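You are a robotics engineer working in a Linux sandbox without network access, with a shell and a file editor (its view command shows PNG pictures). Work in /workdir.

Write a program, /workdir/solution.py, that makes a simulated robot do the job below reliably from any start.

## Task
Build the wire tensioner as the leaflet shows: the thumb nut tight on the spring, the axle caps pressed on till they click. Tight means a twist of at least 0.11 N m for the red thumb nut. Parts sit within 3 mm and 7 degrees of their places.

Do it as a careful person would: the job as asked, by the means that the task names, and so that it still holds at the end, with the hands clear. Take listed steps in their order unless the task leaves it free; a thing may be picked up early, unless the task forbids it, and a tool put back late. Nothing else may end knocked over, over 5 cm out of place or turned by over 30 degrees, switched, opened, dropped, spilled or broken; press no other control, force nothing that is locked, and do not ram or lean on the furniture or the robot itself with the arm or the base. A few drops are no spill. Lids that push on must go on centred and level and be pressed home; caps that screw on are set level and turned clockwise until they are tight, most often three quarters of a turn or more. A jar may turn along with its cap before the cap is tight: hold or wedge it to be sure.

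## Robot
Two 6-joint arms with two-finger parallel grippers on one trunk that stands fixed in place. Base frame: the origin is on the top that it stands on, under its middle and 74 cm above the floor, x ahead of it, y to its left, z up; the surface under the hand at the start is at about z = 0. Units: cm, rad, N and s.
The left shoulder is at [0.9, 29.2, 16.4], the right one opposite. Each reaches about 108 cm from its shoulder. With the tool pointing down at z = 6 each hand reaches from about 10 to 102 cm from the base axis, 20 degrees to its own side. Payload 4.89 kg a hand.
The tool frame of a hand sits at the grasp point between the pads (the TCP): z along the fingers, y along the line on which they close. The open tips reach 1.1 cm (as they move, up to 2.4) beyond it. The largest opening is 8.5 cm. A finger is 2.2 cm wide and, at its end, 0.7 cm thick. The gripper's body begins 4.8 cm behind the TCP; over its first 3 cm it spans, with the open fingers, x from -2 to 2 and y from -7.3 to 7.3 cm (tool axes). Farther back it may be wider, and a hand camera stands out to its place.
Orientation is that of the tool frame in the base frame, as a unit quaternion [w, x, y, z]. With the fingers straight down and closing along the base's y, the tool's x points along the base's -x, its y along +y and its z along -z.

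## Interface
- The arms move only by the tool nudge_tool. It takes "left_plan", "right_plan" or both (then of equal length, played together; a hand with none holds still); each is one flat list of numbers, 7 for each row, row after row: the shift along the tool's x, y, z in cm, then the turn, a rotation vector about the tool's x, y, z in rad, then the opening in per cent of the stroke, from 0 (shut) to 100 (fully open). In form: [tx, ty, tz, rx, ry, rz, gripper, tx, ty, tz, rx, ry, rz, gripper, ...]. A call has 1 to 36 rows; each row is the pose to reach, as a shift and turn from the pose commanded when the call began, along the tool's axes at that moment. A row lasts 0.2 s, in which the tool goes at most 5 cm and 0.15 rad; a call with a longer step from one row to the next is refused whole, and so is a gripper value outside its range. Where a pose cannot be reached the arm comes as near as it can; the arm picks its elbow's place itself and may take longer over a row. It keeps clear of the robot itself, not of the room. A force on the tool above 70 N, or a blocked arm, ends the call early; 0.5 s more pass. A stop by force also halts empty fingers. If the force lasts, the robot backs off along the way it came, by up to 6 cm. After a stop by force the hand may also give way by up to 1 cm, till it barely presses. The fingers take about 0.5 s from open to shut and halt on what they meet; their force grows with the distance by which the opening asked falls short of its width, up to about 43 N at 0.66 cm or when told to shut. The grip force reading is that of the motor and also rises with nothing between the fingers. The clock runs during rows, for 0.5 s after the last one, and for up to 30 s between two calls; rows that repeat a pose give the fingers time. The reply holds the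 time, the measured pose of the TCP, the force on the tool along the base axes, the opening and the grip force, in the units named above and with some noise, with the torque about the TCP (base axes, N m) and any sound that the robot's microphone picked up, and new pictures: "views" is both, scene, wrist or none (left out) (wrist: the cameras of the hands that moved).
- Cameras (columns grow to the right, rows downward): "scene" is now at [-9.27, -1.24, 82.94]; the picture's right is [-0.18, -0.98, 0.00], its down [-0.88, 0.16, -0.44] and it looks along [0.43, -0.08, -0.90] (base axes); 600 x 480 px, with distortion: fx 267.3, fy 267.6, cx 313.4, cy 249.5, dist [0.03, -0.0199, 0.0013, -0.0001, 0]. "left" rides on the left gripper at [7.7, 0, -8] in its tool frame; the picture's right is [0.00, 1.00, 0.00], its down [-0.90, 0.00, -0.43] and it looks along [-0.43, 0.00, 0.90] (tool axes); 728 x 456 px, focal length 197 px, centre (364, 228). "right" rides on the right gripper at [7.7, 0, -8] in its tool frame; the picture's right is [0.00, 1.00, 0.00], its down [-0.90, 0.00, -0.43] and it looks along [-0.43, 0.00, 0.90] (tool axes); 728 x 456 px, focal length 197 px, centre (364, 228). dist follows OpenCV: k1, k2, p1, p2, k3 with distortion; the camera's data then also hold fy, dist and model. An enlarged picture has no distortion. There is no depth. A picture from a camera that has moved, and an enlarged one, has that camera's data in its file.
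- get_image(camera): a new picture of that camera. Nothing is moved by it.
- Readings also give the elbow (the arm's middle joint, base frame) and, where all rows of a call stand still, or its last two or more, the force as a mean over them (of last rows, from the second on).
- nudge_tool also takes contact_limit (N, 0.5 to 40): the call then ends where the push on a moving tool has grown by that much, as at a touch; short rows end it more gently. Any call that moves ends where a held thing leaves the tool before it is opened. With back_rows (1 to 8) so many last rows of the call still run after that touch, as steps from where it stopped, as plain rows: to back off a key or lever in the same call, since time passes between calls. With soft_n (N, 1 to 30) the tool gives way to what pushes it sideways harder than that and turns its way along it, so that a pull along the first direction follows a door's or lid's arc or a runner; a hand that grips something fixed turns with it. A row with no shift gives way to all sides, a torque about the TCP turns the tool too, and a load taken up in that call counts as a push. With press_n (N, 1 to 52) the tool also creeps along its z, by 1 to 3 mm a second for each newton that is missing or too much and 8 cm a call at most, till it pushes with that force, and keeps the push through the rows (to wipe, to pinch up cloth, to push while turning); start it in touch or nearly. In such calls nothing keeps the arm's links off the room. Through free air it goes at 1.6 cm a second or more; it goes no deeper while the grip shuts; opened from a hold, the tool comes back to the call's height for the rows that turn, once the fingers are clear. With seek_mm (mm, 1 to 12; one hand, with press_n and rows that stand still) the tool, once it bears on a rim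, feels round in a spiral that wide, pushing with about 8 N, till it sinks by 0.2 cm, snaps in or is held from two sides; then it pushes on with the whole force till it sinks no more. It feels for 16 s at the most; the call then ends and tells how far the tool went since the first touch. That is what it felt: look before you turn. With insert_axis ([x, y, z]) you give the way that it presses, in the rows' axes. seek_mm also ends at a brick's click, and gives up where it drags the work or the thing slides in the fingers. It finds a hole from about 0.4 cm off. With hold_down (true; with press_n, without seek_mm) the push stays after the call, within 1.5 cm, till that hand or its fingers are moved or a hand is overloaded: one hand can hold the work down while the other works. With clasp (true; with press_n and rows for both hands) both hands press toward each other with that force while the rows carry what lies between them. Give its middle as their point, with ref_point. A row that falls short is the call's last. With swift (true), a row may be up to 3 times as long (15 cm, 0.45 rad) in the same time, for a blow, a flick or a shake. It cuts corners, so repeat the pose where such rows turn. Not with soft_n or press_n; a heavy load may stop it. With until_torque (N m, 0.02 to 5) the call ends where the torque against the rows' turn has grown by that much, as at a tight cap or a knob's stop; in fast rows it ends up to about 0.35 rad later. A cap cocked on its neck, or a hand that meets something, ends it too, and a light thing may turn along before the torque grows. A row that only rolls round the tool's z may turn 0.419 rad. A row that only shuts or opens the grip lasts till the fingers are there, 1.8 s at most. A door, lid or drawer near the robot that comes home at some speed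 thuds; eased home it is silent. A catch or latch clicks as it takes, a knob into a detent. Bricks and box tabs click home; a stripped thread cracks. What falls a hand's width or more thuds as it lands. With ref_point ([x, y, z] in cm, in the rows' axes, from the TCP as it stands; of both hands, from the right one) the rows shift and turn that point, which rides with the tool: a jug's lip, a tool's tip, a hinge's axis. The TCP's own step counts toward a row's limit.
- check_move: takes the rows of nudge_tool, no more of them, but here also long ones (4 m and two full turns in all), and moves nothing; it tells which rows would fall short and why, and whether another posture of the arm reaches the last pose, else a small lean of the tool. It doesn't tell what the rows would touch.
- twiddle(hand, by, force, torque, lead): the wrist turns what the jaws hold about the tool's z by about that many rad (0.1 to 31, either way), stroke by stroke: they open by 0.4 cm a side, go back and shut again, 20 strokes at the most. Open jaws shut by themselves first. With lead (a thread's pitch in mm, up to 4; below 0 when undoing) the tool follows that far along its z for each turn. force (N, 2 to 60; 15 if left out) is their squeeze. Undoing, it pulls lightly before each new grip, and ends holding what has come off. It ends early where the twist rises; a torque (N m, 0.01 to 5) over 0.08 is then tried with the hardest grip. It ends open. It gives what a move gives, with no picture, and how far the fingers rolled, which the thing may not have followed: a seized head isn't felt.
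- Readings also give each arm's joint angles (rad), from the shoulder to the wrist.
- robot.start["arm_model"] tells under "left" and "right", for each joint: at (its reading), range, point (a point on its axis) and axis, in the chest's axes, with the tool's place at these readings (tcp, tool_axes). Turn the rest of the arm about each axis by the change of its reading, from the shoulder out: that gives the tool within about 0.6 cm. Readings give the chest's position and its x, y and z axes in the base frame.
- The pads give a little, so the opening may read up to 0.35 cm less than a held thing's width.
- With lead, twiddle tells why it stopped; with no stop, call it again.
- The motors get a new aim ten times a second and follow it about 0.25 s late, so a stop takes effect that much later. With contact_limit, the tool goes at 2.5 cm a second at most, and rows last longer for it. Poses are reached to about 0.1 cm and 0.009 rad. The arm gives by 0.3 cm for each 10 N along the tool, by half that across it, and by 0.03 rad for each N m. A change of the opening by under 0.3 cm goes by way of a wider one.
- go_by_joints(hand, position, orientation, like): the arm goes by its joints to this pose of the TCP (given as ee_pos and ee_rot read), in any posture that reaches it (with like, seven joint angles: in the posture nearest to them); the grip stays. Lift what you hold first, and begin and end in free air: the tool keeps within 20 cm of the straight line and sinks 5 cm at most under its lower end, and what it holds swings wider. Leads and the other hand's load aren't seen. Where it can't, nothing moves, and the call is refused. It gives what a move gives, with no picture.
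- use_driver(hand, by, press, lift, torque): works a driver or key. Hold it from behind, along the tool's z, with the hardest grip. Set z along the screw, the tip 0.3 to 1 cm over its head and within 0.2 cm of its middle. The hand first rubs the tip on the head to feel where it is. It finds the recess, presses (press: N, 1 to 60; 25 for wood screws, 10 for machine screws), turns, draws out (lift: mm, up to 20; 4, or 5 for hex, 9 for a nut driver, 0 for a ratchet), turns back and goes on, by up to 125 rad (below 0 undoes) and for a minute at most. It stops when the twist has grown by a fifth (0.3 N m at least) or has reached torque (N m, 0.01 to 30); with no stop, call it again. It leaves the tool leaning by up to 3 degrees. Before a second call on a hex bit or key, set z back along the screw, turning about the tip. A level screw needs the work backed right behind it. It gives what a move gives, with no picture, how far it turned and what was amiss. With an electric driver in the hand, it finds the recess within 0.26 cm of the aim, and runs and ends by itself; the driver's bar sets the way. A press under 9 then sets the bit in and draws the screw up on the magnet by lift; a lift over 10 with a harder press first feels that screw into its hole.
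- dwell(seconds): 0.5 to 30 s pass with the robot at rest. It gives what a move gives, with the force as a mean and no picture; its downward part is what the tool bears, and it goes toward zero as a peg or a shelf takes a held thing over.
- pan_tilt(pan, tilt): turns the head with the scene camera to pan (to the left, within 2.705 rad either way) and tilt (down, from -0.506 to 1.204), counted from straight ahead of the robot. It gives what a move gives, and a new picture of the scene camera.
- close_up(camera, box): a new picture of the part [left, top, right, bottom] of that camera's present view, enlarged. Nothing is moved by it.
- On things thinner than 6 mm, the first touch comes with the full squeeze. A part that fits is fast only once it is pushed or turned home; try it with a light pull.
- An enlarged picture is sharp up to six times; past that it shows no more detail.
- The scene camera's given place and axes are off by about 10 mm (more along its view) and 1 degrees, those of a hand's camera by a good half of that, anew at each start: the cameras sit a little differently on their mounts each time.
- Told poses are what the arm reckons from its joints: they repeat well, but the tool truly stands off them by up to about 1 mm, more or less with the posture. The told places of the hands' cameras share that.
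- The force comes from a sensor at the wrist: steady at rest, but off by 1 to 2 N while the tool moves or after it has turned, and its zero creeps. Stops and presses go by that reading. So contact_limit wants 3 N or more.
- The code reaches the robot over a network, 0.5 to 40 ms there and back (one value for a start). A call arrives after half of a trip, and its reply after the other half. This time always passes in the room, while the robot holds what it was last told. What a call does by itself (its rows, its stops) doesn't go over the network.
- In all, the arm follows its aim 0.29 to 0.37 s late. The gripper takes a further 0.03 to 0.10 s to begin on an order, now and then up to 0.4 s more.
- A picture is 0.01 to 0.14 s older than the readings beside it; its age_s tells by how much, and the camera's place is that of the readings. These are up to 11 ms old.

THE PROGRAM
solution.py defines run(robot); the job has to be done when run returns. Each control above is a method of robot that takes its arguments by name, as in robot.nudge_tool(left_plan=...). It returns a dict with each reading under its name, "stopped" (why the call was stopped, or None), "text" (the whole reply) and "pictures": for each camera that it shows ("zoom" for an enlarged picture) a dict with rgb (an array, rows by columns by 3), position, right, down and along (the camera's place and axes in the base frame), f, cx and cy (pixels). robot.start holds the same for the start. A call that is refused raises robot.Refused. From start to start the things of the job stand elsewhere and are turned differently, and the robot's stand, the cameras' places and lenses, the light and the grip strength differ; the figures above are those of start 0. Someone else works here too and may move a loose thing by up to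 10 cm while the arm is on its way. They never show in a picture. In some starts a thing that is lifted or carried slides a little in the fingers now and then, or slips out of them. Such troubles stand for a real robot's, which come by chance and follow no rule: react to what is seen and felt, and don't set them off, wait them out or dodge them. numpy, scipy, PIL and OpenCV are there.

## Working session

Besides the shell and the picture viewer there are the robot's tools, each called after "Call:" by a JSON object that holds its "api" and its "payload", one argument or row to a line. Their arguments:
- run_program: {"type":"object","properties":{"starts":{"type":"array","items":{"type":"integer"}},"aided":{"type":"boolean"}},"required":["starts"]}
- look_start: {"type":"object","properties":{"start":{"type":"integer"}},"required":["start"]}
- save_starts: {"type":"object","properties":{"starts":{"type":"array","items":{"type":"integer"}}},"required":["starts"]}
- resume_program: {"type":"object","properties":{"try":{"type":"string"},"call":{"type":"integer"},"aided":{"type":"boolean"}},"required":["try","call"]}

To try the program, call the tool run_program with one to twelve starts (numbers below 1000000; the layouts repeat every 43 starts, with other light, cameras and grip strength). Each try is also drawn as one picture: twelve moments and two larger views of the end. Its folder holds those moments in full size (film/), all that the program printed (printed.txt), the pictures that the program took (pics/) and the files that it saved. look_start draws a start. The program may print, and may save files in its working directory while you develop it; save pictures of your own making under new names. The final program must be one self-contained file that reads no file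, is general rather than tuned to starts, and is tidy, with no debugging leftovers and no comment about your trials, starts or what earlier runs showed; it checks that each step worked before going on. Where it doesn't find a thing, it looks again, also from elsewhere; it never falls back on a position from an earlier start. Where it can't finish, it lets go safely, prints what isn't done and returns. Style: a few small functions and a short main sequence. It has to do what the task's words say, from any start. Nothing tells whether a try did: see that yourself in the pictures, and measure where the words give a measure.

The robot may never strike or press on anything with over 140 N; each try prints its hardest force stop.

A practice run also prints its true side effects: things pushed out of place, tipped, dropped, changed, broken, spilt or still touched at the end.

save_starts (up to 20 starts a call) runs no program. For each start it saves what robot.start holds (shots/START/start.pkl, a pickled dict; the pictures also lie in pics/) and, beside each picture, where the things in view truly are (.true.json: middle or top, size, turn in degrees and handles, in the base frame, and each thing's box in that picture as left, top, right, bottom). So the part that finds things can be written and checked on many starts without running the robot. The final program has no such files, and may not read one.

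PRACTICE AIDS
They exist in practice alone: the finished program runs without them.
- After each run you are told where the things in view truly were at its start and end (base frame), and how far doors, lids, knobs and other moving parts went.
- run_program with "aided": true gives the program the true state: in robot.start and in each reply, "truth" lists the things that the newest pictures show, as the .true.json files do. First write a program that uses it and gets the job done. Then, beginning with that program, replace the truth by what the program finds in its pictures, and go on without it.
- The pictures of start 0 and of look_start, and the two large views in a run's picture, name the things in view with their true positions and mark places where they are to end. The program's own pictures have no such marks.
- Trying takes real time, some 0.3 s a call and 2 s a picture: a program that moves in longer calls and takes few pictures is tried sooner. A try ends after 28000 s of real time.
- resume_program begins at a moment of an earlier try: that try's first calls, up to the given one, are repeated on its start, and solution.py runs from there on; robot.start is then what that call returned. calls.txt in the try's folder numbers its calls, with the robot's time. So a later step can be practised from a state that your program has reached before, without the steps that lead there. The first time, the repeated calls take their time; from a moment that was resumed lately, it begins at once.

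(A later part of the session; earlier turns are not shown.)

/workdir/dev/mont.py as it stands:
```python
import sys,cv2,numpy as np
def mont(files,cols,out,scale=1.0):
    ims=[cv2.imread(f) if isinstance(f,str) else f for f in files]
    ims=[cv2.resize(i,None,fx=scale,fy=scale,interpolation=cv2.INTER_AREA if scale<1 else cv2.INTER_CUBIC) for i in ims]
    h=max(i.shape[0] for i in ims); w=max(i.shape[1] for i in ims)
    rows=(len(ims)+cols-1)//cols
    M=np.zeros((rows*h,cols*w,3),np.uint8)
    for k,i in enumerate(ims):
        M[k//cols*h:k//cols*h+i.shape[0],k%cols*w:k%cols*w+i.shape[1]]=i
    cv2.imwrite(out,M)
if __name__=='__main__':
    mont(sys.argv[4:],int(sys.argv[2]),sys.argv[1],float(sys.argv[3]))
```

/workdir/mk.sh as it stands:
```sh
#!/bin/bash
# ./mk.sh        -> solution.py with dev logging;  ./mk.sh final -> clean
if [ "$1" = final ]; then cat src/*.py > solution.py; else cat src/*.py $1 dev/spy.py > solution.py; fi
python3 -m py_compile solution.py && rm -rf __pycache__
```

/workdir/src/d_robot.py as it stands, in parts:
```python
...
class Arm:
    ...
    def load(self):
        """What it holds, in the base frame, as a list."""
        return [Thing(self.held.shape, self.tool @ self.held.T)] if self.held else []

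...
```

```bash
cd /workdir; cat dev/spy.py dev/sm.py dev/mock.py; cat dev/ed.py; ls runs
```

```text
import pickle,time,traceback,functools
LOG=[]; EV=[]; TRUTH=[]; LOGF=open('log.txt','w'); ST=dict(n=0,t=0,stack=[],bench=None,t0=time.time())
np.set_printoptions(precision=2,suppress=True,linewidth=200)
KN={'felt pad':FELT,'brake spring':SPRING,'red thumb nut':NUT,'large wire pulley':LARGE_PULLEY,'small wire pulley':SMALL_PULLEY,'pressure disc':DISC,'axle cap':CAP,'wire guide':GUIDE}
def say(*a): print('%3d %4d'%(ST['n'],ST['t']),*a,file=LOGF,flush=True)
def fx(b): return dict(plate=b.arm.plate,furn=[([BRAKE_BOARD,PULLEY_BOARD,LEAFLET].index(t.shape),t.T) for t in b.furniture],done=len(b.done),loose=[(KINDS.index(t.shape),t.T,t.score) for t in b.loose])
_View=View
class View(_View):
    def __init__(s,pic,arm):
        _View.__init__(s,pic,arm); b=ST['bench']
        s.pic=dict(pic,rgb=cv2.imencode('.png',pic['rgb'],[cv2.IMWRITE_PNG_COMPRESSION,1])[1],hand=arm.name,gap=arm.read('finger_gap'),mount=arm.mount.copy(),table=arm.table,n=len(LOG),call=ST['n'],tag='/'.join(ST['stack']),truth=ST.get('truth'),
            held=arm.held and (KINDS.index(arm.held.shape),arm.held.T),bench=b and b.arm and fx(b)); LOG.append(s.pic); ST['view']=s
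class Spy:
    def __init__(s,robot): s.robot=robot
    def __getattr__(s,n):
        if n in('start','Refused'): return getattr(s.robot,n)
        def f(**k):
            ST['n']+=1; r=getattr(s.robot,n)(**k); ST['t']=r.get('t',ST['t'])
            if r.get('truth') and r.get('pictures'): ST['truth']=r['truth']
            L=[l for l in r['text'].split('\n') if l.startswith('heard') or 'since the first' in l or (n=='twiddle' and 'rad' in l)]
            if n=='check_move' and 'every row' not in r['text']: say('   check:',r['text'][:230].replace('\n',' '))
            elif r.get('stopped') or L:
                m=(r.get('stopped') or '').split('; the commanded')[0].replace('the force on the tool changed by as much as was asked','touch').replace('stopped in ','')
                h=[x for x in SIDES if x+'_plan' in k or k.get('hand')==x]
                say('   ',n[:7],[x for x in k if not x.endswith('_plan') and x!='insert_axis'],m[:110],*L,r[h[0]+'_ee_pos'] if h else '')
            return r
        return f
def terr(f,truth):
    c=[t for t in truth or [] if KN.get(t['name']) is f.shape and norm(f.place-t['centre'])<2.5]
    if not truth: return ''
    if not c: return 'FALSE'
    t=min(c,key=lambda t:norm(f.place-t['centre'])); return 'err %s true tilt %d'%(f.place-t['centre'],t['tilt'])
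def show(f,truth=None): return '%s %.2f %s tilt %d %s'%(f.shape.name,f.score,f.place.round(1),np.degrees(tilt_of(f.T)),terr(f,truth))
def traced(name,after=None,before=None):
    g=globals()[name]
    @functools.wraps(g)
    def f(*a,**k):
        ST['stack'].append(name); x=before and before(*a,**k)
        try: r=g(*a,**k)
        except Trouble as e:
            if not hasattr(e,'told'): e.told=1; say('!! TROUBLE in','/'.join(ST['stack']),':',e)
            raise
        finally: ST['stack'].pop()
        if after: after(r,x,*a,**k)
        return r
    globals()[name]=f
def _renew(r,x,b,looks,half):
    truth=[t for _,v in looks for t in v.pic['truth'] or []]; EV.append(dict(views=[v.pic['n'] for _,v in looks],places=[p for p,_ in looks],half=half,bench=x[1],stack=list(ST['stack'])))
    say('  renew #%d'%(len(EV)-1),ST['stack'][-1],'%.1fs'%(time.time()-x[2]),' | '.join(show(f,truth) for f in b.loose if not any(f is o for o in x[0])))
traced('renew',_renew,lambda b,*a:(list(b.loose),fx(b),time.time()))
traced('calibrate',lambda r,x,b,rough:say('calibrate',b.arm.name,r,place_of(rough),place_of(b.arm.plate),'%.3f'%yaw_of(b.arm.plate),place_of(b.arm.mount)))
traced('find_furniture',lambda r,x,b:say('furniture',[(t.place[:2].round(1).tolist(),round(np.degrees(yaw_of(t.T))),round(float(t.score),2)) for t in b.furniture]))
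traced('use',lambda r,x,b,a:x is a or say('use',a.name),lambda b,a:b.arm)
traced('build',None,lambda b,s:say('=====',s.kind.name,'real %d'%(time.time()-ST['t0'])))
traced('travel',lambda r,x,b,goal,**k:r or say('   no route to',place_of(goal).round(0)))
def _pick(r,x,b,part,*a):
    h=b.arm.held; say('  pick',h and (h.place,'pitch %d'%np.degrees(tilt_of(h.T@DOWN)),'lean %d'%np.degrees(tilt_of(b.arm.tool@DOWN)),'gap',b.arm.read('finger_gap')))
traced('pick_up',_pick)
traced('measure_held',lambda r,x,a:say('  held %.2f'%r,a.held.place-x.place,turn_of(a.held.T@inv(x.T)),'%.2f'%a.held.score,'pic',len(LOG)-1),lambda a:a.held)
def _track(r,x,b):
    v=ST['view']; say('  plate',place_of(b.arm.plate-x)[:2],'%.3f'%(yaw_of(b.arm.plate)-yaw_of(x)),'%.2f'%match(PLATE,b.arm.plate,[v],0.04,others=solids_of(b.fitted+b.arm.load))[0],'pic',len(LOG)-1)
traced('track_plate',_track,lambda b:b.arm.plate)
traced('best_way',lambda r,x,*a:say('  way',r[0],'%.1fs'%(time.time()-x)),lambda *a:time.time())
_match=match
def match(*a,**k):
    r=_match(*a,**k); ST['score']=r.max(); return r
traced('foot_height',lambda r,x,b,s:say('  foot',r and round(r-s.seat,2),'%.2f'%ST['score'],'pic',len(LOG)-1))
for _n in "find_plate survey inspect put_on tighten recover set_down carry_over over_post make_fast fetch".split():
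    if _n in globals(): traced(_n)
def _home(a,s):
    d=apply(inv(a.tool),apply(a.plate,[*s.at,a.load[0].place[2]]))-a.held.place; say('  in',s.kind.name,'foot %.2f'%(foot_of(a)-s.seat),'post-part',d)
traced('push_home',None,_home)
_Bench=Bench
class Bench(_Bench):
    def __init__(s,r): _Bench.__init__(s,r); ST['bench']=s
_run=globals().get('devrun',run)
def run(robot):
    try: _run(Spy(robot))
    except Exception: say(traceback.format_exc()); print('CRASH',traceback.format_exc()[-300:])
    finally:
        b=ST['bench']; say('END done',b and len(b.done),'real %d'%(time.time()-ST['t0']),'pics',len(LOG)); pickle.dump((LOG,EV),open('log.pkl','wb'))
"""summary of runs: python3 dev/sm.py 012 [-v]"""
import sys,glob,re
for d in sorted(glob.glob('/workdir/runs/%s*'%sys.argv[1])):
    L=open(d+'/log.txt').read().split('\n'); print('##',d.split('/')[-1],L[-2][:60]); cur=''; row=[]; nr=0
    def flush():
        if row: print('   ',cur,' '.join(row))
    for l in L:
        m=l[9:].strip(); c=l[:4].strip()
        if m.startswith('====='): flush(); cur=c+' '+m[6:].split(' real')[0].split()[-1]; row=[]
        elif m.startswith('!!'): row.append('\n        !!%s %s'%(c,m[14:].replace('build/','')))
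        elif m.startswith('use'): row.append('>'+m[4].upper())
        elif m.startswith('way'):
            if ', 0)' not in m: row.append(m.split(')')[0][4:]+')')
        elif m.startswith('no route'): row.append('nr')
        elif m.startswith('check'): row.append('chk')
        elif 'seek_mm' in m: row.append('seek' if 'sank' in m else 'SEEK?')
        elif 'left the tool' in m: row.append('LOST')
        elif 'thud' in m or 'crack' in m: row.append(m[m.index('heard'):][:20])
        elif m.startswith('held'):
            x=float(m.split()[1]); s=float(m.split(' pic')[0].split()[-1])
            if x>0.22 or s<0.33: row.append('held%.2f/%.2f'%(x,s))
        elif m.startswith('pick'):
            g=re.search(r"pitch (\d+)', 'lean (\d+)",m)
            if g and (int(g[1])>3 or int(g[2])>3): row.append('p%s/l%s'%g.groups())
        elif m.startswith('foot'): row.append('f%s/%s'%tuple(m.split()[1:3]))
        elif m.startswith('plate'):
            s=float(m.split(' pic')[0].split()[-1])
            if s<0.45: row.append('plate%.2f'%s)
        elif m.startswith('renew') and 'inspect' in m:
            f=m.split('s ',1)[1].split(' | ') if 's ' in m else []
            k=[x for x in f if cur.split()[-1] in x]
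            g=k and re.match(r'.*? (0\.\d\d) .*tilt (\d+) (FALSE|err \[(.*)\] true tilt (\d+))?',k[0])
            if not g: row.append('none')
            else:
                bad=g[3]=='FALSE' or g[4] and (max(abs(float(x)) for x in g[4].split())>0.22 or min(abs(int(g[2])-int(g[5])),abs(180-int(g[2])-int(g[5])) if cur.split()[-1] not in('cap','disc','guide') else 99)>5)
                row.append(g[1]+('BAD(%s t%s)'%(g[3],g[2]) if bad else ''))
        elif m.startswith('renew') and cur: row.append('survey')
        elif m.startswith('calibrate') and 'False' in m: row.append('CALFAIL')
        elif 'Error' in l: row.append(l)
        if 'snap' in m: row.append('snap')
    flush()
"""planner test: python3 mock.py first last [mode]; one random awkward part per seed"""
import off
from off import *
G=off.__dict__
class W: pass
class Rb:
    start={}
    class Refused(Exception): pass
class MView:
    def __init__(s,arm): s.tool=arm.tool; s.camera=arm.tool@CAMERA
class MArm(Arm):
    def __init__(s,robot,name):
        Arm.__init__(s,robot,name); s.T=polar_pose(s.side,*PARKED); s.gap=8.5; s.reply={'stopped':None}
    tool=property(lambda s:s.T.copy())
    def read(s,w): return s.gap
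    def can_follow(s,p): return True
    def follow(s,path):
        if not s.held: s.gap=s.opening
        s.T=np.array(path[-1]); W.dist+=len(path)
    def feel_to(s,goal,force=5):
        s.T=goal.copy()
        if s.held and W.free:
            L=s.load[0]; pts=apply(L.T,L.shape.corners); s.T=pose(max(0,-(pts[:,2]-ground(W.b.fixtures,pts)).min())*Z)@s.T
        return 0
    def press(s,*a,**k): s.clicks+=1
    def call(s,*a,**k): return 'torque'
    def grip(s,o):
        if o==0: s.gap=s.opening-SPARE_GAP
        else:
            s.gap=o
            if s.held and W.free:
                L=s.load[0]; T=L.T
                if 0.3<tilt_of(T)<1.3: T=pose([*L.place[:2],ground(W.b.fixtures,L.place[None])[0]+L.shape.height/2])
                W.parts.append(Thing(L.shape,T,0.6))
        s.opening=o
    def view(s,*a): return MView(s)
G['Arm']=MArm
def renew(b,looks,half): b.loose=list(W.parts)
G.update(renew=renew,track_plate=lambda b:None,measure_held=lambda a:0,fit=lambda k,T,*a,**kw:T,match=lambda *a,**k:[1],foot_height=lambda b,s:s.seat if not any(p is W.part or p.shape is s.kind and p not in W.others for p in W.parts) else None,find_furniture=lambda b:None)
def wrapf(name,before=None,after=None):
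    g=G[name]
    def f(*a,**k):
        before and before(*a,**k); r=g(*a,**k); after and after(r,*a,**k); return r
    G[name]=f
def picked(r,b,part,*a):
    W.parts.remove(part); W.log.append('p%d/l%d'%(np.degrees(tilt_of(b.arm.held.T@DOWN)),np.degrees(tilt_of(b.arm.tool@DOWN))))
wrapf('pick_up',None,picked)
wrapf('set_down',lambda *a:setattr(W,'free',True),lambda *a:setattr(W,'free',False))
wrapf('use',lambda b,a:b.arm is a or W.log.append('>'+a.name[0]))
wrapf('travel',None,lambda r,b,goal,**k:r or W.log.append('nr'))
wrapf('best_way',None,lambda r,*a:r[0][1] and W.log.append('stage%d'%r[0][1]))
G['print']=lambda *a:W.log.append('[%s]'%a[-1])
def drop(rng,kind,p,fx,mode):
    p=np.array([*p,0.]); slabs=[t.solids[0] for t in fx if t.shape is not LEAFLET]; g=ground(fx,p[None])[0]; yaw=about(Z,rng.uniform(-3.14,3.14))
    if mode=='odd':
        A=[LYING,INVERTED][rng.integers(2)] if kind.radius<1 or kind is GUIDE else INVERTED
        if kind is GUIDE: A=LYING@about(Z,rng.choice([0,np.pi/2],p=[.8,.2]))
        T=yaw@A; return pose(p+(g+rest_height(kind,T))*Z)@T
    if g==0:
        for s in slabs:
            q=p+s.T[2,3]*Z; d=s.distance(q); top=s.T[2,3]+s.half[2]
            if d<(0.5 if kind is GUIDE else kind.radius):
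                n=unit(np.array([s.distance(q+0.01*X)-d,s.distance(q+0.01*Y)-d,0])); az=np.arctan2(n[1],n[0])
                if kind.radius<1 or kind is GUIDE:
                    T=about(Z,az+rng.normal()*0.25)@LYING; return pose(p+n*(kind.height/2+0.3+rng.uniform(0,1)-d)+rest_height(kind,T)*Z)@T
                if top/(kind.radius+d)>0.6: return None
                th=np.arcsin(top/(kind.radius+d)); T=about(Z,az)@about(Y,th); return pose(p-n*d+(top+0.02)*Z)@T@pose([d,0,kind.height/2])
    return pose(p+(g+kind.height/2)*Z)@yaw
def layout(seed,mode):
    rng=np.random.default_rng(seed); px=rng.choice([17,22,27,27,27]); py=rng.choice([-6,-1,4,9]); plate=pose([px,py,0],-np.pi/2*Z)
    j=lambda d,a:pose([*rng.uniform(-d,d,2),0],rng.uniform(-a,a)*Z)
    furn=[Thing(BRAKE_BOARD,plate@pose(-21.5*X)@j(2,.07)),Thing(PULLEY_BOARD,plate@pose(21.5*X)@j(2,.07)),Thing(LEAFLET,plate@pose(25*Y)@j(2,.15))]
    fx=[Thing(PLATE,plate)]+furn; n=rng.integers(10)
    if mode=='odd': n=rng.choice([0,3,4,8,9])
    fitted=[Thing(s.kind,s.pose(plate,s.seat)) for s in STEPS[:n]]; parts=[]
    for k,s in enumerate(STEPS[n:]):
        while True:
            p=[px+rng.uniform(-22,22),py+rng.uniform(-40,40)]
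            T=drop(rng,s.kind,p,fx,mode if k==0 else '')
            if T is None: continue
            t=Thing(s.kind,T,0.7 if k==0 else 0.5); pts=np.concatenate([apply(T,s.kind.corners),[t.place]])
            if distance(solids_of(fx+fitted),pts).min()<-0.03 or distance(MAST+BASES+solids_of(furn[2:]),pts).min()<1.2 or distance(solids_of(parts),pts).min()<1.5 or abs(p[1])>47.5: continue
            if k==0 and mode=='hard' and tilt_of(T)<0.1 and distance(MAST+BASES+solids_of(furn[2:]),pts).min()>5 and abs(p[1])<36: continue
            if ground(fx,t.place[None])[0]>1 and mode!='odd': continue
            parts.append(t); break
    return plate,furn,n,parts,rng
def trial(seed,mode):
    plate,furn,n,parts,rng=layout(seed,mode); b=W.b=G['Bench'](Rb); W.parts=list(parts); W.part=parts[0]; W.others=parts[1:]; W.log=[]; W.dist=0; W.free=False
    for a in b.arms: a.plate=plate
    b.furniture=furn; b.done=STEPS[:n]; b.loose=list(parts); b.arm=b.arms[rng.integers(2)]; b.arm.T=pose([*place_of(plate)[:2],14])@DOWN
    t=time.process_time(); G['ATTEMPTS']=3; ok=G['persist'](b,G['build'],STEPS[n]); p=parts[0]
    log=' '.join(W.log).replace(' nr'*6,' NR')
    return ok,'%d %s %s %s t%d az%d pl%s %.0fs %s'%(seed,'ok' if ok else 'FAIL',p.shape.name,p.place.round(1),np.degrees(tilt_of(p.T)),np.degrees(np.arctan2(p.T[1,2],p.T[0,2])),place_of(plate)[:2],time.process_time()-t,log[:150])
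if __name__=='__main__':
    for seed in range(int(sys.argv[1]),int(sys.argv[2])):
        sys.stdout.write(trial(seed,sys.argv[3])[1]+'\n'); sys.stdout.flush()
def sub(path,old,new):
    path='/workdir/'+path; s=open(path).read(); assert s.count(old)==1,(path,s.count(old),old); open(path,'w').write(s.replace(old,new))
def between(path,a,b,new):
    path='/workdir/'+path; s=open(path).read(); i=s.index(a); j=s.index(b,i+1) if b else len(s); open(path,'w').write(s[:i]+new+s[j:])
001_start0
003_start0
004_start0
005_start4
006_start0
006_start11
006_start17
006_start7
007_start11
007_start7
008_start3
009_start3
009_start5
011_start11
```

```bash
cd /workdir && ./mk.sh && echo built && cat dev/off.py && cat dev/lg.sh
```

```text
built
import os
os.environ['OMP_NUM_THREADS']=os.environ['OPENBLAS_NUM_THREADS']='1'
import pickle,sys,glob,time
sys.path.insert(0,'/workdir/dev')
for f in sorted(glob.glob('/workdir/src/*.py')): exec(compile(open(f).read(),f,'exec'))
from mont import mont
cv2.setNumThreads(1)
np.set_printoptions(precision=3,suppress=True,linewidth=170)
class FakeArm:
    def __init__(s,name): s.name=name; s.mount=np.eye(4); s.gap=8.5; s.side=SIDES[name]; s.held=None; s.opening=8.5
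    def read(s,w): return s.gap
class Run:
    """new log format: r=Run('009_start5'); v=r.view(n); r.EV"""
    def __init__(s,name): s.L,s.EV=pickle.load(open('/workdir/runs/%s/log.pkl'%name,'rb'))
    def view(s,n,arm=None):
        p=s.L[n]; a=arm or FakeArm(p['hand']); a.gap=p['gap']; a.table=p['table']
        if arm is None: a.mount=p['mount']
        a.plate=p['bench'] and p['bench']['plate']
        v=View(dict(p,rgb=cv2.imdecode(p['rgb'],1)),a); v.tag=p['tag']; v.truth=p['truth']; v.pic=p; return v
def fixtures_of(b): return [Thing(PLATE,b['plate'])]+[Thing([BRAKE_BOARD,PULLEY_BOARD,LEAFLET][k],T) for k,T in b['furn']]
def fitted_of(b): return [Thing(s.kind,s.pose(b['plate'],s.seat)) for s in STEPS[:b['done']]]
def load(path):
    L,T=pickle.load(open(path,'rb')); arms={n:FakeArm(n) for n in SIDES}; V=[]
    for p in L:
        a=arms[p['hand']]; a.gap=p['gap']; v=View(p,a); v.tag=p.get('tag'); v.truth=p.get('truth'); v.pic=p; V.append(v)
    return V,T,arms
def overlay(v,items,crop=None,size=300,up=1,others=(),text=None):
    im=cv2.cvtColor(v.rgb.astype(np.uint8),cv2.COLOR_RGB2BGR)
    if crop is not None:
        c=v.project(np.array(crop[0],float)); r=crop[1]*v.scale(np.array(crop[0],float)); up=size/(2*r); o=c-r
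        im=cv2.warpAffine(im,np.array([[up,0,-o[0]*up],[0,up,-o[1]*up]]),(size,size),flags=cv2.INTER_CUBIC)
    else:
        o=np.zeros(2); im=cv2.warpAffine(im,np.array([[up,0,0],[0,up,0]],float),(int(728*up),int(456*up)),flags=cv2.INTER_CUBIC)
    for sh,T in items:
        for q in (drawn(sh,T,v,others)[1]-o)*up: cv2.circle(im,(int(q[0]*16),int(q[1]*16)),12,(255,0,255),-1,cv2.LINE_AA,4)
    if text: cv2.putText(im,text,(3,14),0,0.45,(0,0,0),3); cv2.putText(im,text,(3,14),0,0.45,(255,255,255),1)
    return im
def tile(ims,cols,path='/tmp/o.png'):
    h=max(i.shape[0] for i in ims); w=max(i.shape[1] for i in ims); out=np.zeros((h*((len(ims)+cols-1)//cols),w*cols,3),np.uint8)
    for n,i in enumerate(ims): out[n//cols*h:n//cols*h+i.shape[0],n%cols*w:n%cols*w+i.shape[1]]=i
    cv2.imwrite(path,out)
def ray(v,u,w): return v.camera[:3,:3]@np.array([*(np.array([u,w])-v.centre)/v.f,1])
def tri(obs):
    M=np.zeros((3,3));b=np.zeros(3)
    for v,u,w in obs:
        d=unit(ray(v,u,w)); P=np.eye(3)-np.outer(d,d); M+=P;b+=P@place_of(v.camera)
    return np.linalg.solve(M,b)
KN={'felt pad':FELT,'brake spring':SPRING,'red thumb nut':NUT,'large wire pulley':LARGE_PULLEY,'small wire pulley':SMALL_PULLEY,'pressure disc':DISC,'axle cap':CAP,'wire guide':GUIDE}
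def judge(found,T,quiet=False):
    out=[]
    for f in found:
        c=[t for t in T if KN.get(t['name']) is f.shape and norm(f.place-t['centre'])<2]
        if c: t=c[0]; out.append('  ok  %-14s %.2f err %s tilt %d/%d %s'%(f.shape.name,f.score,(f.place-t['centre']).round(2),np.degrees(tilt_of(f.T)),t['tilt'],'' if f.shape.is_round else 'yaw %d/%d'%(np.degrees(yaw_of(f.T)),t['yaw'])))
        else: out.append('  FALSE %-12s %.2f at %s tilt %d'%(f.shape.name,f.score,f.place.round(1),np.degrees(tilt_of(f.T))))
    return out
def replay(r,k,verbose=True):
    e=r.EV[k]; b=e['bench']; arm=None; vs=[]
    for n in e['views']:
        vs.append(r.view(n,arm)); arm=vs[0].arm
    fx=fixtures_of(b); kinds={s.kind for s in STEPS[b['done']:]}
    fx=[t if t.shape in(PLATE,LEAFLET) else Thing(t.shape,fit(t.shape,t.T,vs,0.3,(0.2,0.2,0,0,0,0.02))) for t in fx]
    charts=[Chart(v,p,e['half'],fx,fitted_of(b)) for p,v in zip(e['places'],vs)]
    found=find_parts(charts,[k for k in KINDS if k in kinds],fx)
    truth=list({(t['name'],tuple(t['centre'])):t for v in vs for t in v.truth or []}.values())
    if verbose: print('\n'.join(judge(found,truth)))
    return vs,charts,found,truth,fx
def chart_im(c,up=1.5):
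    im=cv2.cvtColor(sample(c.view.rgb,c.view.project(c.points)).astype(np.uint8),cv2.COLOR_RGB2BGR); o=im.copy()
    for k,col in dict(steel=(255,128,0),beige=(255,255,255),dark=(128,0,128),yellow=(0,255,255),red=(0,0,255)).items(): o[c.masks[k]&c.open[k]]=col
    o[~c.open['dark']]//=2
    return cv2.resize(np.hstack([im,o])[::-1,::-1],None,fx=up,fy=up)
#!/bin/bash
# compact log view: dev/lg.sh 011_start11 [from] [to]
sed -n "${2:-1},${3:-9999}p" /workdir/runs/$1/log.txt | sed -e 's/row [0-9]* ([a-z]* hand): //; s/it sank and bears again, or is held from two sides/SANK/; s/the [a-z]* tool went since the first touch://; s/nudge_t //; s/\[.contact_limit.\] //; s/\[.press_n., .seek_mm.\]/seek/; s/true tilt/tt/g; s/  */ /g; s/\[ /[/g; s/array//; s/hand would fall short: row [0-9, ]*//; s/; another posture.*//' | cut -c1-${W:-200}
```

Call:
{"api": "run_program", "payload": {
  "starts": [7,11,19],
  "aided": true
}}

```text
start 7: the program ran to its end; ended at 851 s after 465 calls; force stops 0; side effects: none; picture: runs/012_start7/film.png
truly, at the start (base frame, cm): felt pad middle [14.6, 29.9, 0.5], turned 73.0 degrees; felt pad middle [38.5, 29.0, 0.5], turned 4.0 degrees; pressure disc middle [10.9, -8.8, 0.6], turned -128.0 degrees; brake spring middle [15.3, 16.6, 0.9], turned -25.0 degrees; large wire pulley middle [29.2, -38.6, 0.6], turned 124.0 degrees; small wire pulley middle [34.3, -13.6, 1.4], turned 109.0 degrees; wire guide middle [10.7, -17.5, 1.8], turned -68.0 degrees; red thumb nut middle [32.0, 29.3, 1.5], turned -57.0 degrees; axle cap middle [48.1, -27.8, 0.8], turned 8.0 degrees; axle cap middle [23.4, -11.5, 0.7], turned 2.0 degrees; tensioner leaflet middle [51.9, 1.1, 13.3], turned -83.0 degrees; tensioner plate middle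 [27.0, -1.0, 4.1], turned -90.0 degrees; flux tin middle [59.0, -59.0, 1.8], turned -78.0 degrees; grease tin middle [66.0, -51.0, 3.0], turned -78.0 degrees; brake board middle [27.0, 20.5, 0.8], turned -90.0 degrees; pulley board middle [27.0, -22.5, 1.1], turned -90.0 degrees
truly, at the end (base frame, cm): felt pad middle [28.3, 2.0, 2.6], turned 79.0 degrees; felt pad middle [28.4, 2.1, 3.5], turned -5.0 degrees; pressure disc middle [28.3, 2.1, 4.6], turned -106.0 degrees; brake spring middle [28.3, 2.2, 6.1], turned -45.0 degrees; large wire pulley middle [25.2, -3.2, 3.0], turned 116.0 degrees; small wire pulley middle [29.1, -6.6, 3.0], turned 50.0 degrees; wire guide middle [24.5, 5.6, 3.4], turned -89.0 degrees; red thumb nut middle [28.4, 2.0, 7.6], turned -106.0 degrees; axle cap middle [25.2, -3.2, 4.5], turned 52.0 degrees; axle cap middle [29.2, -6.6, 4.5], turned -108.0 degrees; tensioner plate middle [27.0, -1.0, 4.1], turned -90.0 degrees; pulley board middle [27.0, -22.5, 1.1], turned -90.0 degrees; tensioner leaflet middle [51.9, 1.1, 13.3], turned -83.0 degrees; brake board middle [27.0, 20.5, 0.8], turned -90.0 degrees
the wire tensioner is built

start 11: the program ran to its end; ended at 710 s after 389 calls; force stops 0; side effects: none; picture: runs/012_start11/film.png
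truly, at the start (base frame, cm): felt pad middle [26.9, 35.9, 1.1], turned 101.0 degrees; felt pad middle [35.1, 24.3, 1.3], turned 111.0 degrees; pressure disc middle [13.5, 15.9, 0.6], turned 73.0 degrees; brake spring middle [17.6, 3.0, 0.9], turned 68.0 degrees; large wire pulley middle [23.6, -22.9, 1.4], turned -102.0 degrees; small wire pulley middle [2.5, -15.7, 0.6], turned 11.0 degrees; wire guide middle [34.2, -30.3, 0.5], turned -108.0 degrees; red thumb nut middle [37.0, 9.8, 0.7], turned -2.0 degrees; axle cap middle [36.3, -13.7, 1.6], turned 137.0 degrees; axle cap middle [25.8, -29.4, 0.8], turned 175.0 degrees; tensioner leaflet middle [52.5, 3.1, 13.3], turned -89.0 degrees; pulley board middle [29.1, -16.0, 1.1], turned -91.0 degrees; varnish tin middle [64.0, 57.0, 6.0], turned -78.0 degrees; grease tin middle [66.0, -46.0, 3.0], turned -78.0 degrees; flux tin middle [59.0, -54.0, 1.8], turned -78.0 degrees; brake board middle [27.0, 25.5, 0.8], turned -90.0 degrees
truly, at the end (base frame, cm): felt pad middle [28.4, 7.1, 3.5], turned 101.0 degrees; felt pad middle [28.4, 7.1, 2.6], turned 112.0 degrees; pressure disc middle [28.4, 7.1, 4.6], turned 64.0 degrees; brake spring middle [28.4, 7.0, 6.1], turned 60.0 degrees; large wire pulley middle [25.2, 1.8, 3.0], turned -76.0 degrees; small wire pulley middle [29.2, -1.5, 3.0], turned 110.0 degrees; wire guide middle [24.6, 10.6, 3.4], turned -90.0 degrees; red thumb nut middle [28.4, 7.0, 7.6], turned -22.0 degrees; axle cap middle [29.2, -1.6, 4.5], turned 146.0 degrees; axle cap middle [25.2, 1.8, 4.5], turned -174.0 degrees; tensioner plate middle [27.0, 4.0, 4.1], turned -90.0 degrees; tensioner leaflet middle [52.5, 3.1, 13.3], turned -89.0 degrees; pulley board middle [29.1, -16.0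, 1.1], turned -91.0 degrees
the wire tensioner is built

start 19: the program ran to its end; ended at 354 s after 294 calls; force stops 0; side effects: none; picture: runs/012_start19/film.png
truly, at the start (base frame, cm): felt pad middle [12.7, 6.1, 0.5], turned -40.0 degrees; felt pad middle [26.6, 25.0, 1.3], turned -13.0 degrees; pressure disc middle [25.9, 18.3, 1.4], turned -169.0 degrees; large wire pulley middle [13.9, -8.2, 0.6], turned 139.0 degrees; small wire pulley middle [32.5, -19.7, 1.4], turned 137.0 degrees; wire guide middle [27.8, -20.6, 2.6], turned 93.0 degrees; red thumb nut middle [12.3, 22.4, 0.7], turned 86.0 degrees; axle cap middle [21.4, -25.0, 1.6], turned 61.0 degrees; axle cap middle [25.5, -32.5, 0.7], turned -174.0 degrees; tensioner leaflet middle [51.8, -2.1, 13.3], turned -97.0 degrees; grease tin middle [66.0, -51.0, 3.0], turned -78.0 degrees; flux tin middle [59.0, -59.0, 1.8], turned -78.0 degrees; pulley board middle [28.4, -21.6, 1.1], turned -93.0 degrees
truly, at the end (base frame, cm): felt pad middle [28.5, 1.9, 3.5], turned -57.0 degrees; felt pad middle [28.4, 2.0, 2.6], turned -25.0 degrees; pressure disc middle [28.4, 2.0, 4.6], turned -178.0 degrees; brake spring middle [9.8, 30.8, 0.9], turned 80.0 degrees; large wire pulley middle [13.9, -8.2, 0.6], turned 139.0 degrees; small wire pulley middle [32.5, -19.7, 1.4], turned 137.0 degrees; wire guide middle [24.6, 5.6, 3.4], turned 90.0 degrees; red thumb nut middle [12.3, 22.4, 0.7], turned 86.0 degrees; axle cap middle [21.4, -25.0, 1.6], turned 61.0 degrees; axle cap middle [25.5, -32.5, 0.7], turned -174.0 degrees; tensioner plate middle [27.0, -1.0, 4.1], turned -90.0 degrees; tensioner leaflet middle [51.8, -2.1, 13.3], turned -97.0 degrees; brake board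 middle [27.0, 20.5, 0.8], turned -90.0 degrees; pulley board middle [28.4, -21.6, 1.1], turned -93.0 degrees
setback: the right arm did not get there: stopped in row 10 (right hand): the arm was blocked (arm near the robot's body); the commanded pose is now the measured one
setback: there is no way to the spring
setback: the right arm did not get there: stopped in row 10 (right hand): the arm was blocked (arm near the robot's body); the commanded pose is now the measured one
setback: the right arm did not get there: stopped in row 10 (right hand): the arm was blocked (arm near the robot's body); the commanded pose is now the measured one
setback: the right arm did not get there: stopped in row 10 (right hand): the arm was blocked (arm near the robot's body); the commanded pose is now the measured one
setback: the right arm did not get there: stopped in row 10 (right hand): the arm was blocked (arm near the robot's body); the commanded pose is now the measured one
setback: the right arm did not get there: stopped in row 10 (right hand): the arm was blocked (arm near the robot's body); the commanded pose is now the measured one
not done: spring, thumb nut, large pulley, small pulley, axle cap, axle cap
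```

```bash
cd /workdir && python3 dev/sm.py 012; grep -n "spring" runs/012_start19/log.txt | head -5
```

```text
## 012_start11 389  710 END done 10 real 1003 pics 122
     >L >R
    90 guide 0.53 p59/l30 seek f-0.05/0.39
    119 pad 0.67 seek f-0.2/0.57
    146 pad 0.69 p15/l10 f0.0/0.43
    173 disc 0.55 seek f0.0/0.44
    200 spring 0.56 f-0.2/0.57
    225 nut 0.71 seek f0.55/0.69 f0.3/0.67 f0.05/0.68 f0.05/0.76
    268 pulley >L 0.55 f0.0/0.66
    298 pulley survey 0.58 p14/l14 f0.0/0.65
    335 cap 0.59 snap f0.05/0.63
    361 cap 0.59 snap f0.0/0.60
## 012_start19 294  354 END done 4 real 449 pics 75
     >L >R
    90 guide 0.32 held0.65/0.44 f0.05/0.42
    118 pad 0.59 f0.0/0.55
    143 pad 0.67 seek f-0.1/0.36
    170 disc 0.32BAD(err [ 0.12 -0.09  0.18] true tilt 0 t7) p0/l7 f0.0/0.49
    196 spring chk chk chk nr 
        !!201 fetch/inspect/travel : the right arm did not get there: stopped in row 10 (right hand): the arm was blocked (arm near the robot's body); the commanded pose is now the measured one
    203 spring chk chk chk nr chk chk chk nr chk chk chk nr chk 0.51 chk chk chk nr chk chk chk nr chk chk chk nr chk chk chk nr chk chk chk nr chk chk chk nr chk chk chk nr chk chk chk nr chk chk chk nr chk chk chk nr 
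        !!250 fetch/pick_up : there is no way to the spring
    252 spring fNone/0.07 
        !!258 fetch/inspect/travel : the right arm did not get there: stopped in row 10 (right hand): the arm was blocked (arm near the robot's body); the commanded pose is now the measured one
    260 spring fNone/0.07 
        !!266 fetch/inspect/travel : the right arm did not get there: stopped in row 10 (right hand): the arm was blocked (arm near the robot's body); the commanded pose is now the measured one
    268 spring fNone/0.07 
        !!274 fetch/inspect/travel : the right arm did not get there: stopped in row 10 (right hand): the arm was blocked (arm near the robot's body); the commanded pose is now the measured one
    276 spring fNone/0.07 
        !!282 fetch/inspect/travel : the right arm did not get there: stopped in row 10 (right hand): the arm was blocked (arm near the robot's body); the commanded pose is now the measured one
    284 spring fNone/0.07 
        !!290 fetch/inspect/travel : the right arm did not get there: stopped in row 10 (right hand): the arm was blocked (arm near the robot's body); the commanded pose is now the measured one
## 012_start7 465  850 END done 10 real 1186 pics 136
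     >L CALFAIL CALFAIL >R
    136 guide >L 0.38 f-0.15/0.46
    166 pad >R chk chk chk nr chk chk chk nr chk 0.69 f-0.15/0.47
    205 pad 0.70 held0.25/0.41 seek f-0.15/0.40
    231 disc 0.56 >L 0.53 f0.15/0.52
    271 spring >R 0.45 held0.69/0.55 p14/l0 held0.33/0.64 seek f-0.2/0.45
    303 nut 0.67 f0.6/0.73 f0.3/0.71 f0.05/0.73 f0.0/0.77
    344 pulley >L 0.65 f-0.05/0.65
    374 pulley 0.56 f-0.1/0.69
    399 cap 0.65 >R 0.63 held0.28/0.48 seek snap f0.0/0.65
    439 cap 0.59 p58/l29 snap f0.0/0.42 nr
8: 90  141   renew #1 survey 2.5s thumb nut 0.75 [12.4 22.4  0.6] tilt 0 err [ 0.07 -0.04 -0.07] true tilt 0 | felt pad 0.65 [26.6 25.   1.8] tilt 14 err [-0.04 -0.02  0.46] true tilt 0 | felt pad 0.61 [12.8  6.   0.4] tilt 0 err [ 0.09 -0.05 -0.06] true tilt 0 | spring 0.48 [ 9.7 30.8  1.1] tilt 15 err [-0.07 -0.03  0.16] true tilt 0 | pressure disc 0.40 [26.  18.2  1.4] tilt 0 err [ 0.06 -0.06  0.  ] true tilt 0
55:196  285 ===== spring real 361
62:203  290 ===== spring real 366
76:220  302   renew #6 inspect 0.7s spring 0.51 [ 9.8 30.8  0.9] tilt 0 err [ 0.01 -0.05 -0.02] true tilt 0
118:250  302 !! TROUBLE in build/fetch/pick_up : there is no way to the spring
```

View /workdir/runs/012_start19/film.png

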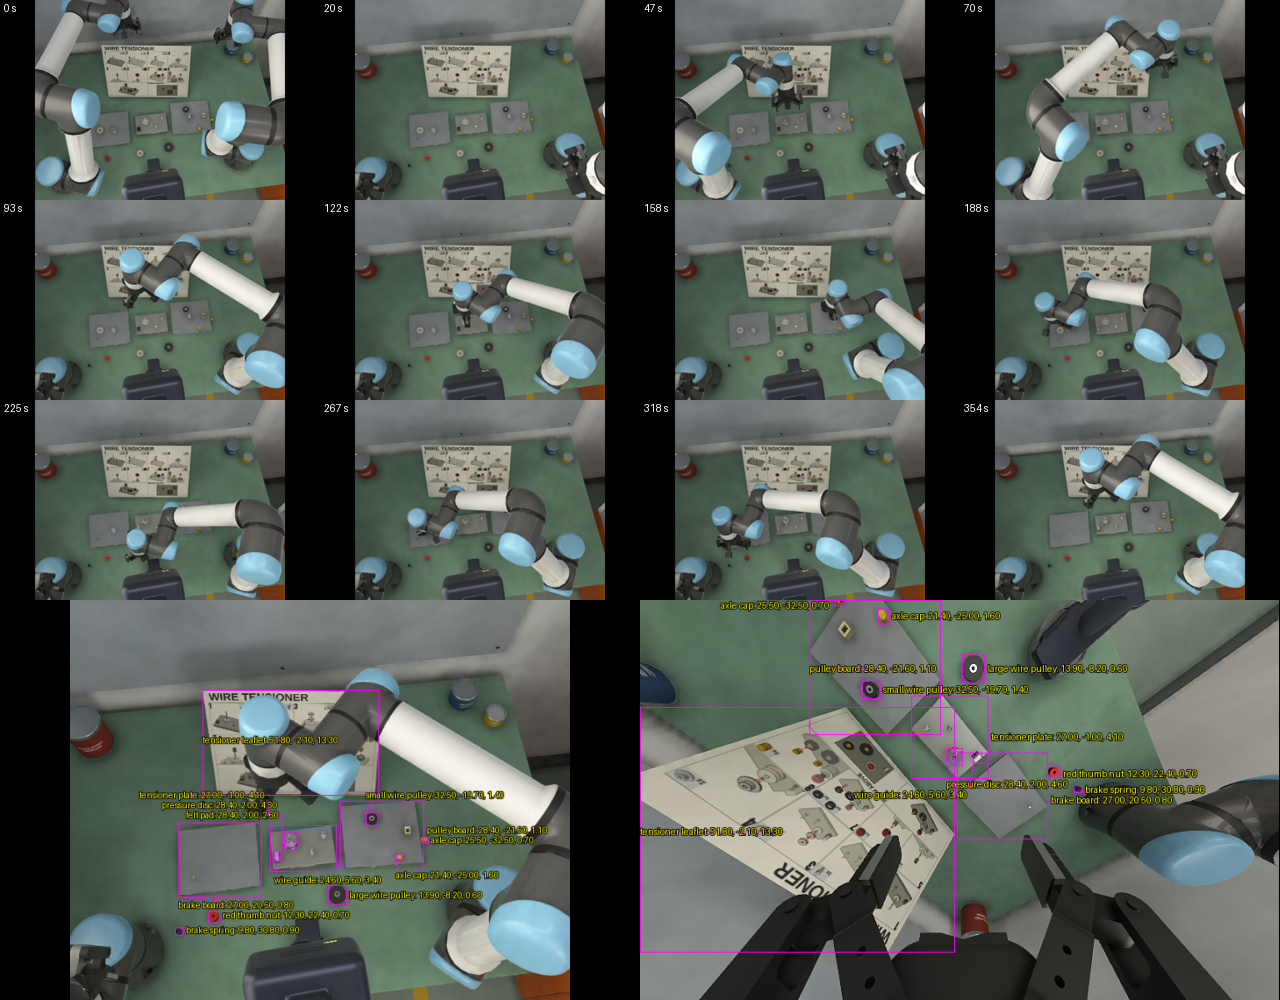

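```bash
cd /workdir && sed -n 55,80p runs/012_start19/log.txt | cut -c1-330; sed -n 196,204p runs/012_start19/calls.txt | cut -c1-400; grep -n -i "calib\|check" runs/012_start7/log.txt | cut -c1-260 | head -20
```

```text
196  285 ===== spring real 361
197  285    check: right hand would fall short: row 23 (row 23: the arm would meet the robot's body; short by 0.4 cm and 0.017 rad; no clear posture reaches the last pose from here; it does with the tool turned by [-0.105, 0.227, 0.052] rad about th
198  285    check: right hand would fall short: row 23, 24 (row 23: the arm would meet the robot's body; short by 0.4 cm and 0.017 rad; no clear posture reaches the last pose from here; it does with the tool turned by [-0.105, 0.227, 0.052] rad abou
199  285    check: right hand would fall short: row 25, 26 (row 25: the arm would meet the robot's body; short by 0.3 cm and 0.017 rad; no clear posture reaches the last pose from here; it does with the tool turned by [-0.105, 0.227, 0.052] rad abou
199  285    no route to [10. 31.  8.]
201  288     nudge_t [] row 10 (right hand): the arm was blocked (arm near the robot's body) [16.41, 25.39, 8.05]
201  288 !! TROUBLE in build/fetch/inspect/travel : the right arm did not get there: stopped in row 10 (right hand): the arm was blocked (arm near the robot's body); the commanded pose is now the measured one
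203  290 ===== spring real 366
204  290    check: right hand would fall short: row 5, 6 (row 5: the arm would meet the robot's body; short by 0.5 cm and 0.0 rad; no clear posture reaches the last pose from here; it does with the tool turned by [0.349, 0.367, -0.105] rad about the
205  290    check: right hand would fall short: row 5, 6, 7 (row 5: the arm would meet the robot's body; short by 0.5 cm and 0.0 rad; no clear posture reaches the last pose from here; it does with the tool turned by [0.349, 0.367, -0.105] rad about 
206  290    check: right hand would fall short: row 6, 7, 8 (row 6: the arm would meet the robot's body; short by 0.4 cm and 0.0 rad; no clear posture reaches the last pose from here; it does with the tool turned by [0.349, 0.367, -0.105] rad about 
206  290    no route to [14. 31.  7.]
207  290    check: right hand would fall short: row 20, 21 (row 20: the arm would meet the robot's body; short by 1.0 cm and 0.0 rad; no clear posture reaches the last pose from here; it does with the tool turned by [-0.105, 0.227, 0.052] rad about 
208  290    check: right hand would fall short: row 21 (row 21: the arm would meet the robot's body; short by 0.7 cm and 0.0 rad; no clear posture reaches the last pose from here; it does with the tool turned by [-0.105, 0.227, 0.052] rad about the 
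209  290    check: right hand would fall short: row 19, 20 (row 19: the arm would meet the robot's body; short by 1.1 cm and 0.0 rad; no clear posture reaches the last pose from here; it does with the tool turned by [-0.105, 0.227, 0.052] rad about 
209  290    no route to [10. 31.  8.]
213  295    check: right hand would fall short: row 20 (row 20: the arm would meet the robot's body; short by 1.6 cm and 0.0 rad; no clear posture reaches the last pose from here; it does with the tool turned by [0.349, 0.349, 0.157] rad about the b
214  295    check: right hand would fall short: row 17, 18, 19 (row 17: the arm would meet the robot's body; short by 2.7 cm and 0.0 rad; no clear posture reaches the last pose from here; it does with the tool turned by [0.349, 0.349, 0.157] rad abo
215  295    check: right hand would fall short: row 16, 17, 18, 19 (row 16: the arm would meet the robot's body; short by 1.1 cm and 0.0 rad; no clear posture reaches the last pose from here; it does with the tool turned by [0.349, 0.349, 0.157] rad
215  295    no route to [ 7. 28.  7.]
216  295    check: right hand would fall short: row 14, 15, 16, 17, 18, 19, 20, 21, 22, 23, 24, 25, 26 (row 14: the arm would meet the robot's body; short by 0.2 cm and 0.087 rad; another posture of the arm reaches the last pose)
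220  302   renew #6 inspect 0.7s spring 0.51 [ 9.8 30.8  0.9] tilt 0 err [ 0.01 -0.05 -0.02] true tilt 0
220  302   way ('right', 0) 2.9s
221  302    check: right hand would fall short: row 4, 5, 6, 7, 8, 9, 10, 11, 12, 13, 14, 15, 16, 17, 18, 19, 20, 21, 22, 23, 24, 25, 26 (row 4: the arm would meet the robot's body; short by 0.1 cm and 0.07 rad; no clear posture reaches the last pos
222  302    check: right hand would fall short: row 15, 16 (row 15: the arm would meet the other arm; short by 2.4 cm and 0.0 rad; no clear posture reaches the last pose from here; it does with the tool turned by [0.157, 0.209, 0.0] rad about the ba
223  302    check: right hand would fall short: row 15, 16 (row 15: the arm would meet the other arm; short by 2.3 cm and 0.0 rad; no clear posture reaches the last pose from here; it does with the tool turned by [0.157, 0.209, 0.0] rad about the ba
196 285.6 s close_up
197 285.7 s check_move
198 285.7 s check_move
199 285.7 s check_move
200 285.8 s check_move
201 288.1 s nudge_tool
202 289.4 s nudge_tool
203 290.9 s nudge_tool
204 290.9 s check_move
2: 30   60 calibrate left False [25.64 -0.46  1.25] [26.39 -0.38  0.  ] -1.578 [0.2  0.27 1.41]
3: 53  100 calibrate left False [25.82 -0.3   0.13] [26.27 -0.29  0.  ] -1.591 [ 0.43 -0.27  1.18]
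4: 76  141 calibrate left True [26.31 -0.43  0.15] [26.97 -0.95  0.  ] -1.575 [-0.36  0.31  1.49]
8:120  208 calibrate right True [27.4  -1.36 -1.74] [26.86 -0.93  0.  ] -1.580 [ 0.19 -0.09 -1.93]
25:176  289    check: right hand would fall short: row 6, 7, 8, 9, 10, 11, 12, 13, 14, 15, 16, 17, 18, 19, 20, 21, 22, 23, 24, 25, 26 (row 6: the arm would meet the robot's body; short by 0.0 cm and 0.157 rad; no clear posture reaches the last pose fro
26:177  289    check: right hand would fall short: row 5, 6, 7, 8, 9, 10, 11, 12, 13, 14, 15, 16, 17, 18, 19, 20, 21, 22, 23, 24, 25, 26 (row 5: the arm would meet the robot's body; short by 0.0 cm and 0.087 rad; no clear posture reaches the last pose 
27:178  289    check: right hand would fall short: row 5, 6, 7, 8, 9, 10, 11, 12, 13, 14, 15, 16, 17, 18, 19, 20, 21, 22, 23, 24, 25, 26 (row 5: the arm would meet the robot's body; short by 0.0 cm and 0.122 rad; no clear posture reaches the last pose 
29:179  289    check: right hand would fall short: row 6, 7, 8, 9, 10, 11, 12, 13, 14, 15, 16, 17, 18, 19, 20, 21, 22, 23 (row 6: the arm would meet the robot's body; short by 0.0 cm and 0.14 rad; no clear posture reaches the last pose from here; it do
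30:180  289    check: right hand would fall short: row 5, 6, 7, 8, 9, 10, 11, 12, 13, 14, 15, 16, 17, 18, 19, 20, 21, 22, 23 (row 5: the arm would meet the robot's body; short by 0.0 cm and 0.105 rad; no clear posture reaches the last pose from here; i
31:181  289    check: right hand would fall short: row 5, 6, 7, 8, 9, 10, 11, 12, 13, 14, 15, 16, 17, 18, 19, 20, 21, 22, 23 (row 5: the arm would meet the robot's body; short by 0.1 cm and 0.14 rad; no clear posture reaches the last pose from here; it
33:182  289    check: right hand would fall short: row 6, 7, 8, 9, 10, 11, 12, 13, 14, 15, 16, 17 (row 6: the arm would meet the robot's body; short by 0.1 cm and 0.052 rad; another posture of the arm reaches the last pose)
```

```bash
cd /workdir && ls runs/012_start19 runs/012_start19/pics | head -30; python3 - <<'E'
import pickle
for s in (0,7,11,19):
    d=pickle.load(open(f'/workdir/shots/{s}/start.pkl','rb'))
    print(s,[k for k in d.keys()][:30] if s==0 else '', d['pictures']['scene']['position'])
    if s in(7,19): print(d['text'][:1500])
E
```

```text
runs/012_start19:
calls.txt
film
film.png
log.pkl
log.txt
pics
printed.txt
solution.py

runs/012_start19/pics:
000_left.json
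000_left.png
000_right.json
000_right.png
000_scene.json
000_scene.png
015_left.json
015_left.png
016_zoom.json
016_zoom.png
020_zoom.json
020_zoom.png
024_zoom.json
024_zoom.png
027_zoom.json
027_zoom.png
030_zoom.json
030_zoom.png
034_zoom.json
0 ['stopped', 'text', 't', 'left_ee_pos', 'left_ee_rot', 'left_force', 'left_ft_torque', 'left_finger_gap', 'left_grip_force', 'left_joint angles', 'left_elbow', 'right_ee_pos', 'right_ee_rot', 'right_force', 'right_ft_torque', 'right_finger_gap', 'right_grip_force', 'right_joint angles', 'right_elbow', 'chest position', 'chest axes', 'head pan, tilt', 'pictures', 'arm_model'] [-9.27 -1.24 82.94]
7  [ -3.37  -5.6  108.5 ]
t: 0.0
left_ee_pos: [47.52, 0.44, 27.98]
left_ee_rot: [0.0, 0.001, 1.0, 0.0]
left_force: [0.0, 0.0, 0.0]
left_ft_torque: [0.0, 0.0, 0.0]
left_finger_gap: 8.53
left_grip_force: 0.0
left_joint angles: [0.557, 0.199, 0.0, 1.522, 1.721, 1.571, 0.555]
left_elbow: [12.8, 36.99, 58.11]
right_ee_pos: [41.76, -50.02, 29.98]
right_ee_rot: [0.0, 0.0, 1.0, -0.001]
right_force: [0.0, 0.0, 0.0]
right_ft_torque: [0.0, 0.0, 0.0]
right_finger_gap: 8.53
right_grip_force: 0.1
right_joint angles: [-0.593, -0.363, 0.0, 1.984, 1.623, 1.573, -0.593]
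right_elbow: [-6.09, -32.99, 56.12]
chest position: [-0.01, -0.01, 16.39]
chest axes: [[1.0, -0.0002, 0.0], [0.0002, 1.0, 0.0], [0.0, 0.0, 1.0]]
11  [ -7.65   0.67 100.32]
19  [-15.76  -1.69 135.49]
t: 0.0
left_ee_pos: [64.96, 6.25, 26.42]
left_ee_rot: [0.0, 0.0, 1.0, 0.0]
left_force: [0.0, 0.0, 0.0]
left_ft_torque: [0.0, 0.0, 0.0]
left_finger_gap: 8.51
left_grip_force: 0.1
left_joint angles: [0.349, 0.454, 0.0, 1.218, 1.672, 1.571, 0.349]
left_elbow: [23.32, 35.0, 54.6]
right_ee_pos: [53.07, -40.18, 29.67]
right_ee_rot: [0.0, 0.0, 1.0, 0.0]
right_force: [0.0, 0.0, 0.0]
right_ft_torque: [0.0, 0.0, 0.0]
right_finger_gap: 8.51
right_grip_force: 0.0
right_joint angles: [-0.25, -0.089, 0.0, 1.784, 1.695, 1.571, -0.25]
right_elbow: [2.5, -40.41, 58.7]
chest position: [0.0, 0.01, 16.39]
chest axes: [[1.0, 0.0, 0.0], [0.0, 1.0, 0.0], [0.0, 0.0, 1.0]]
```

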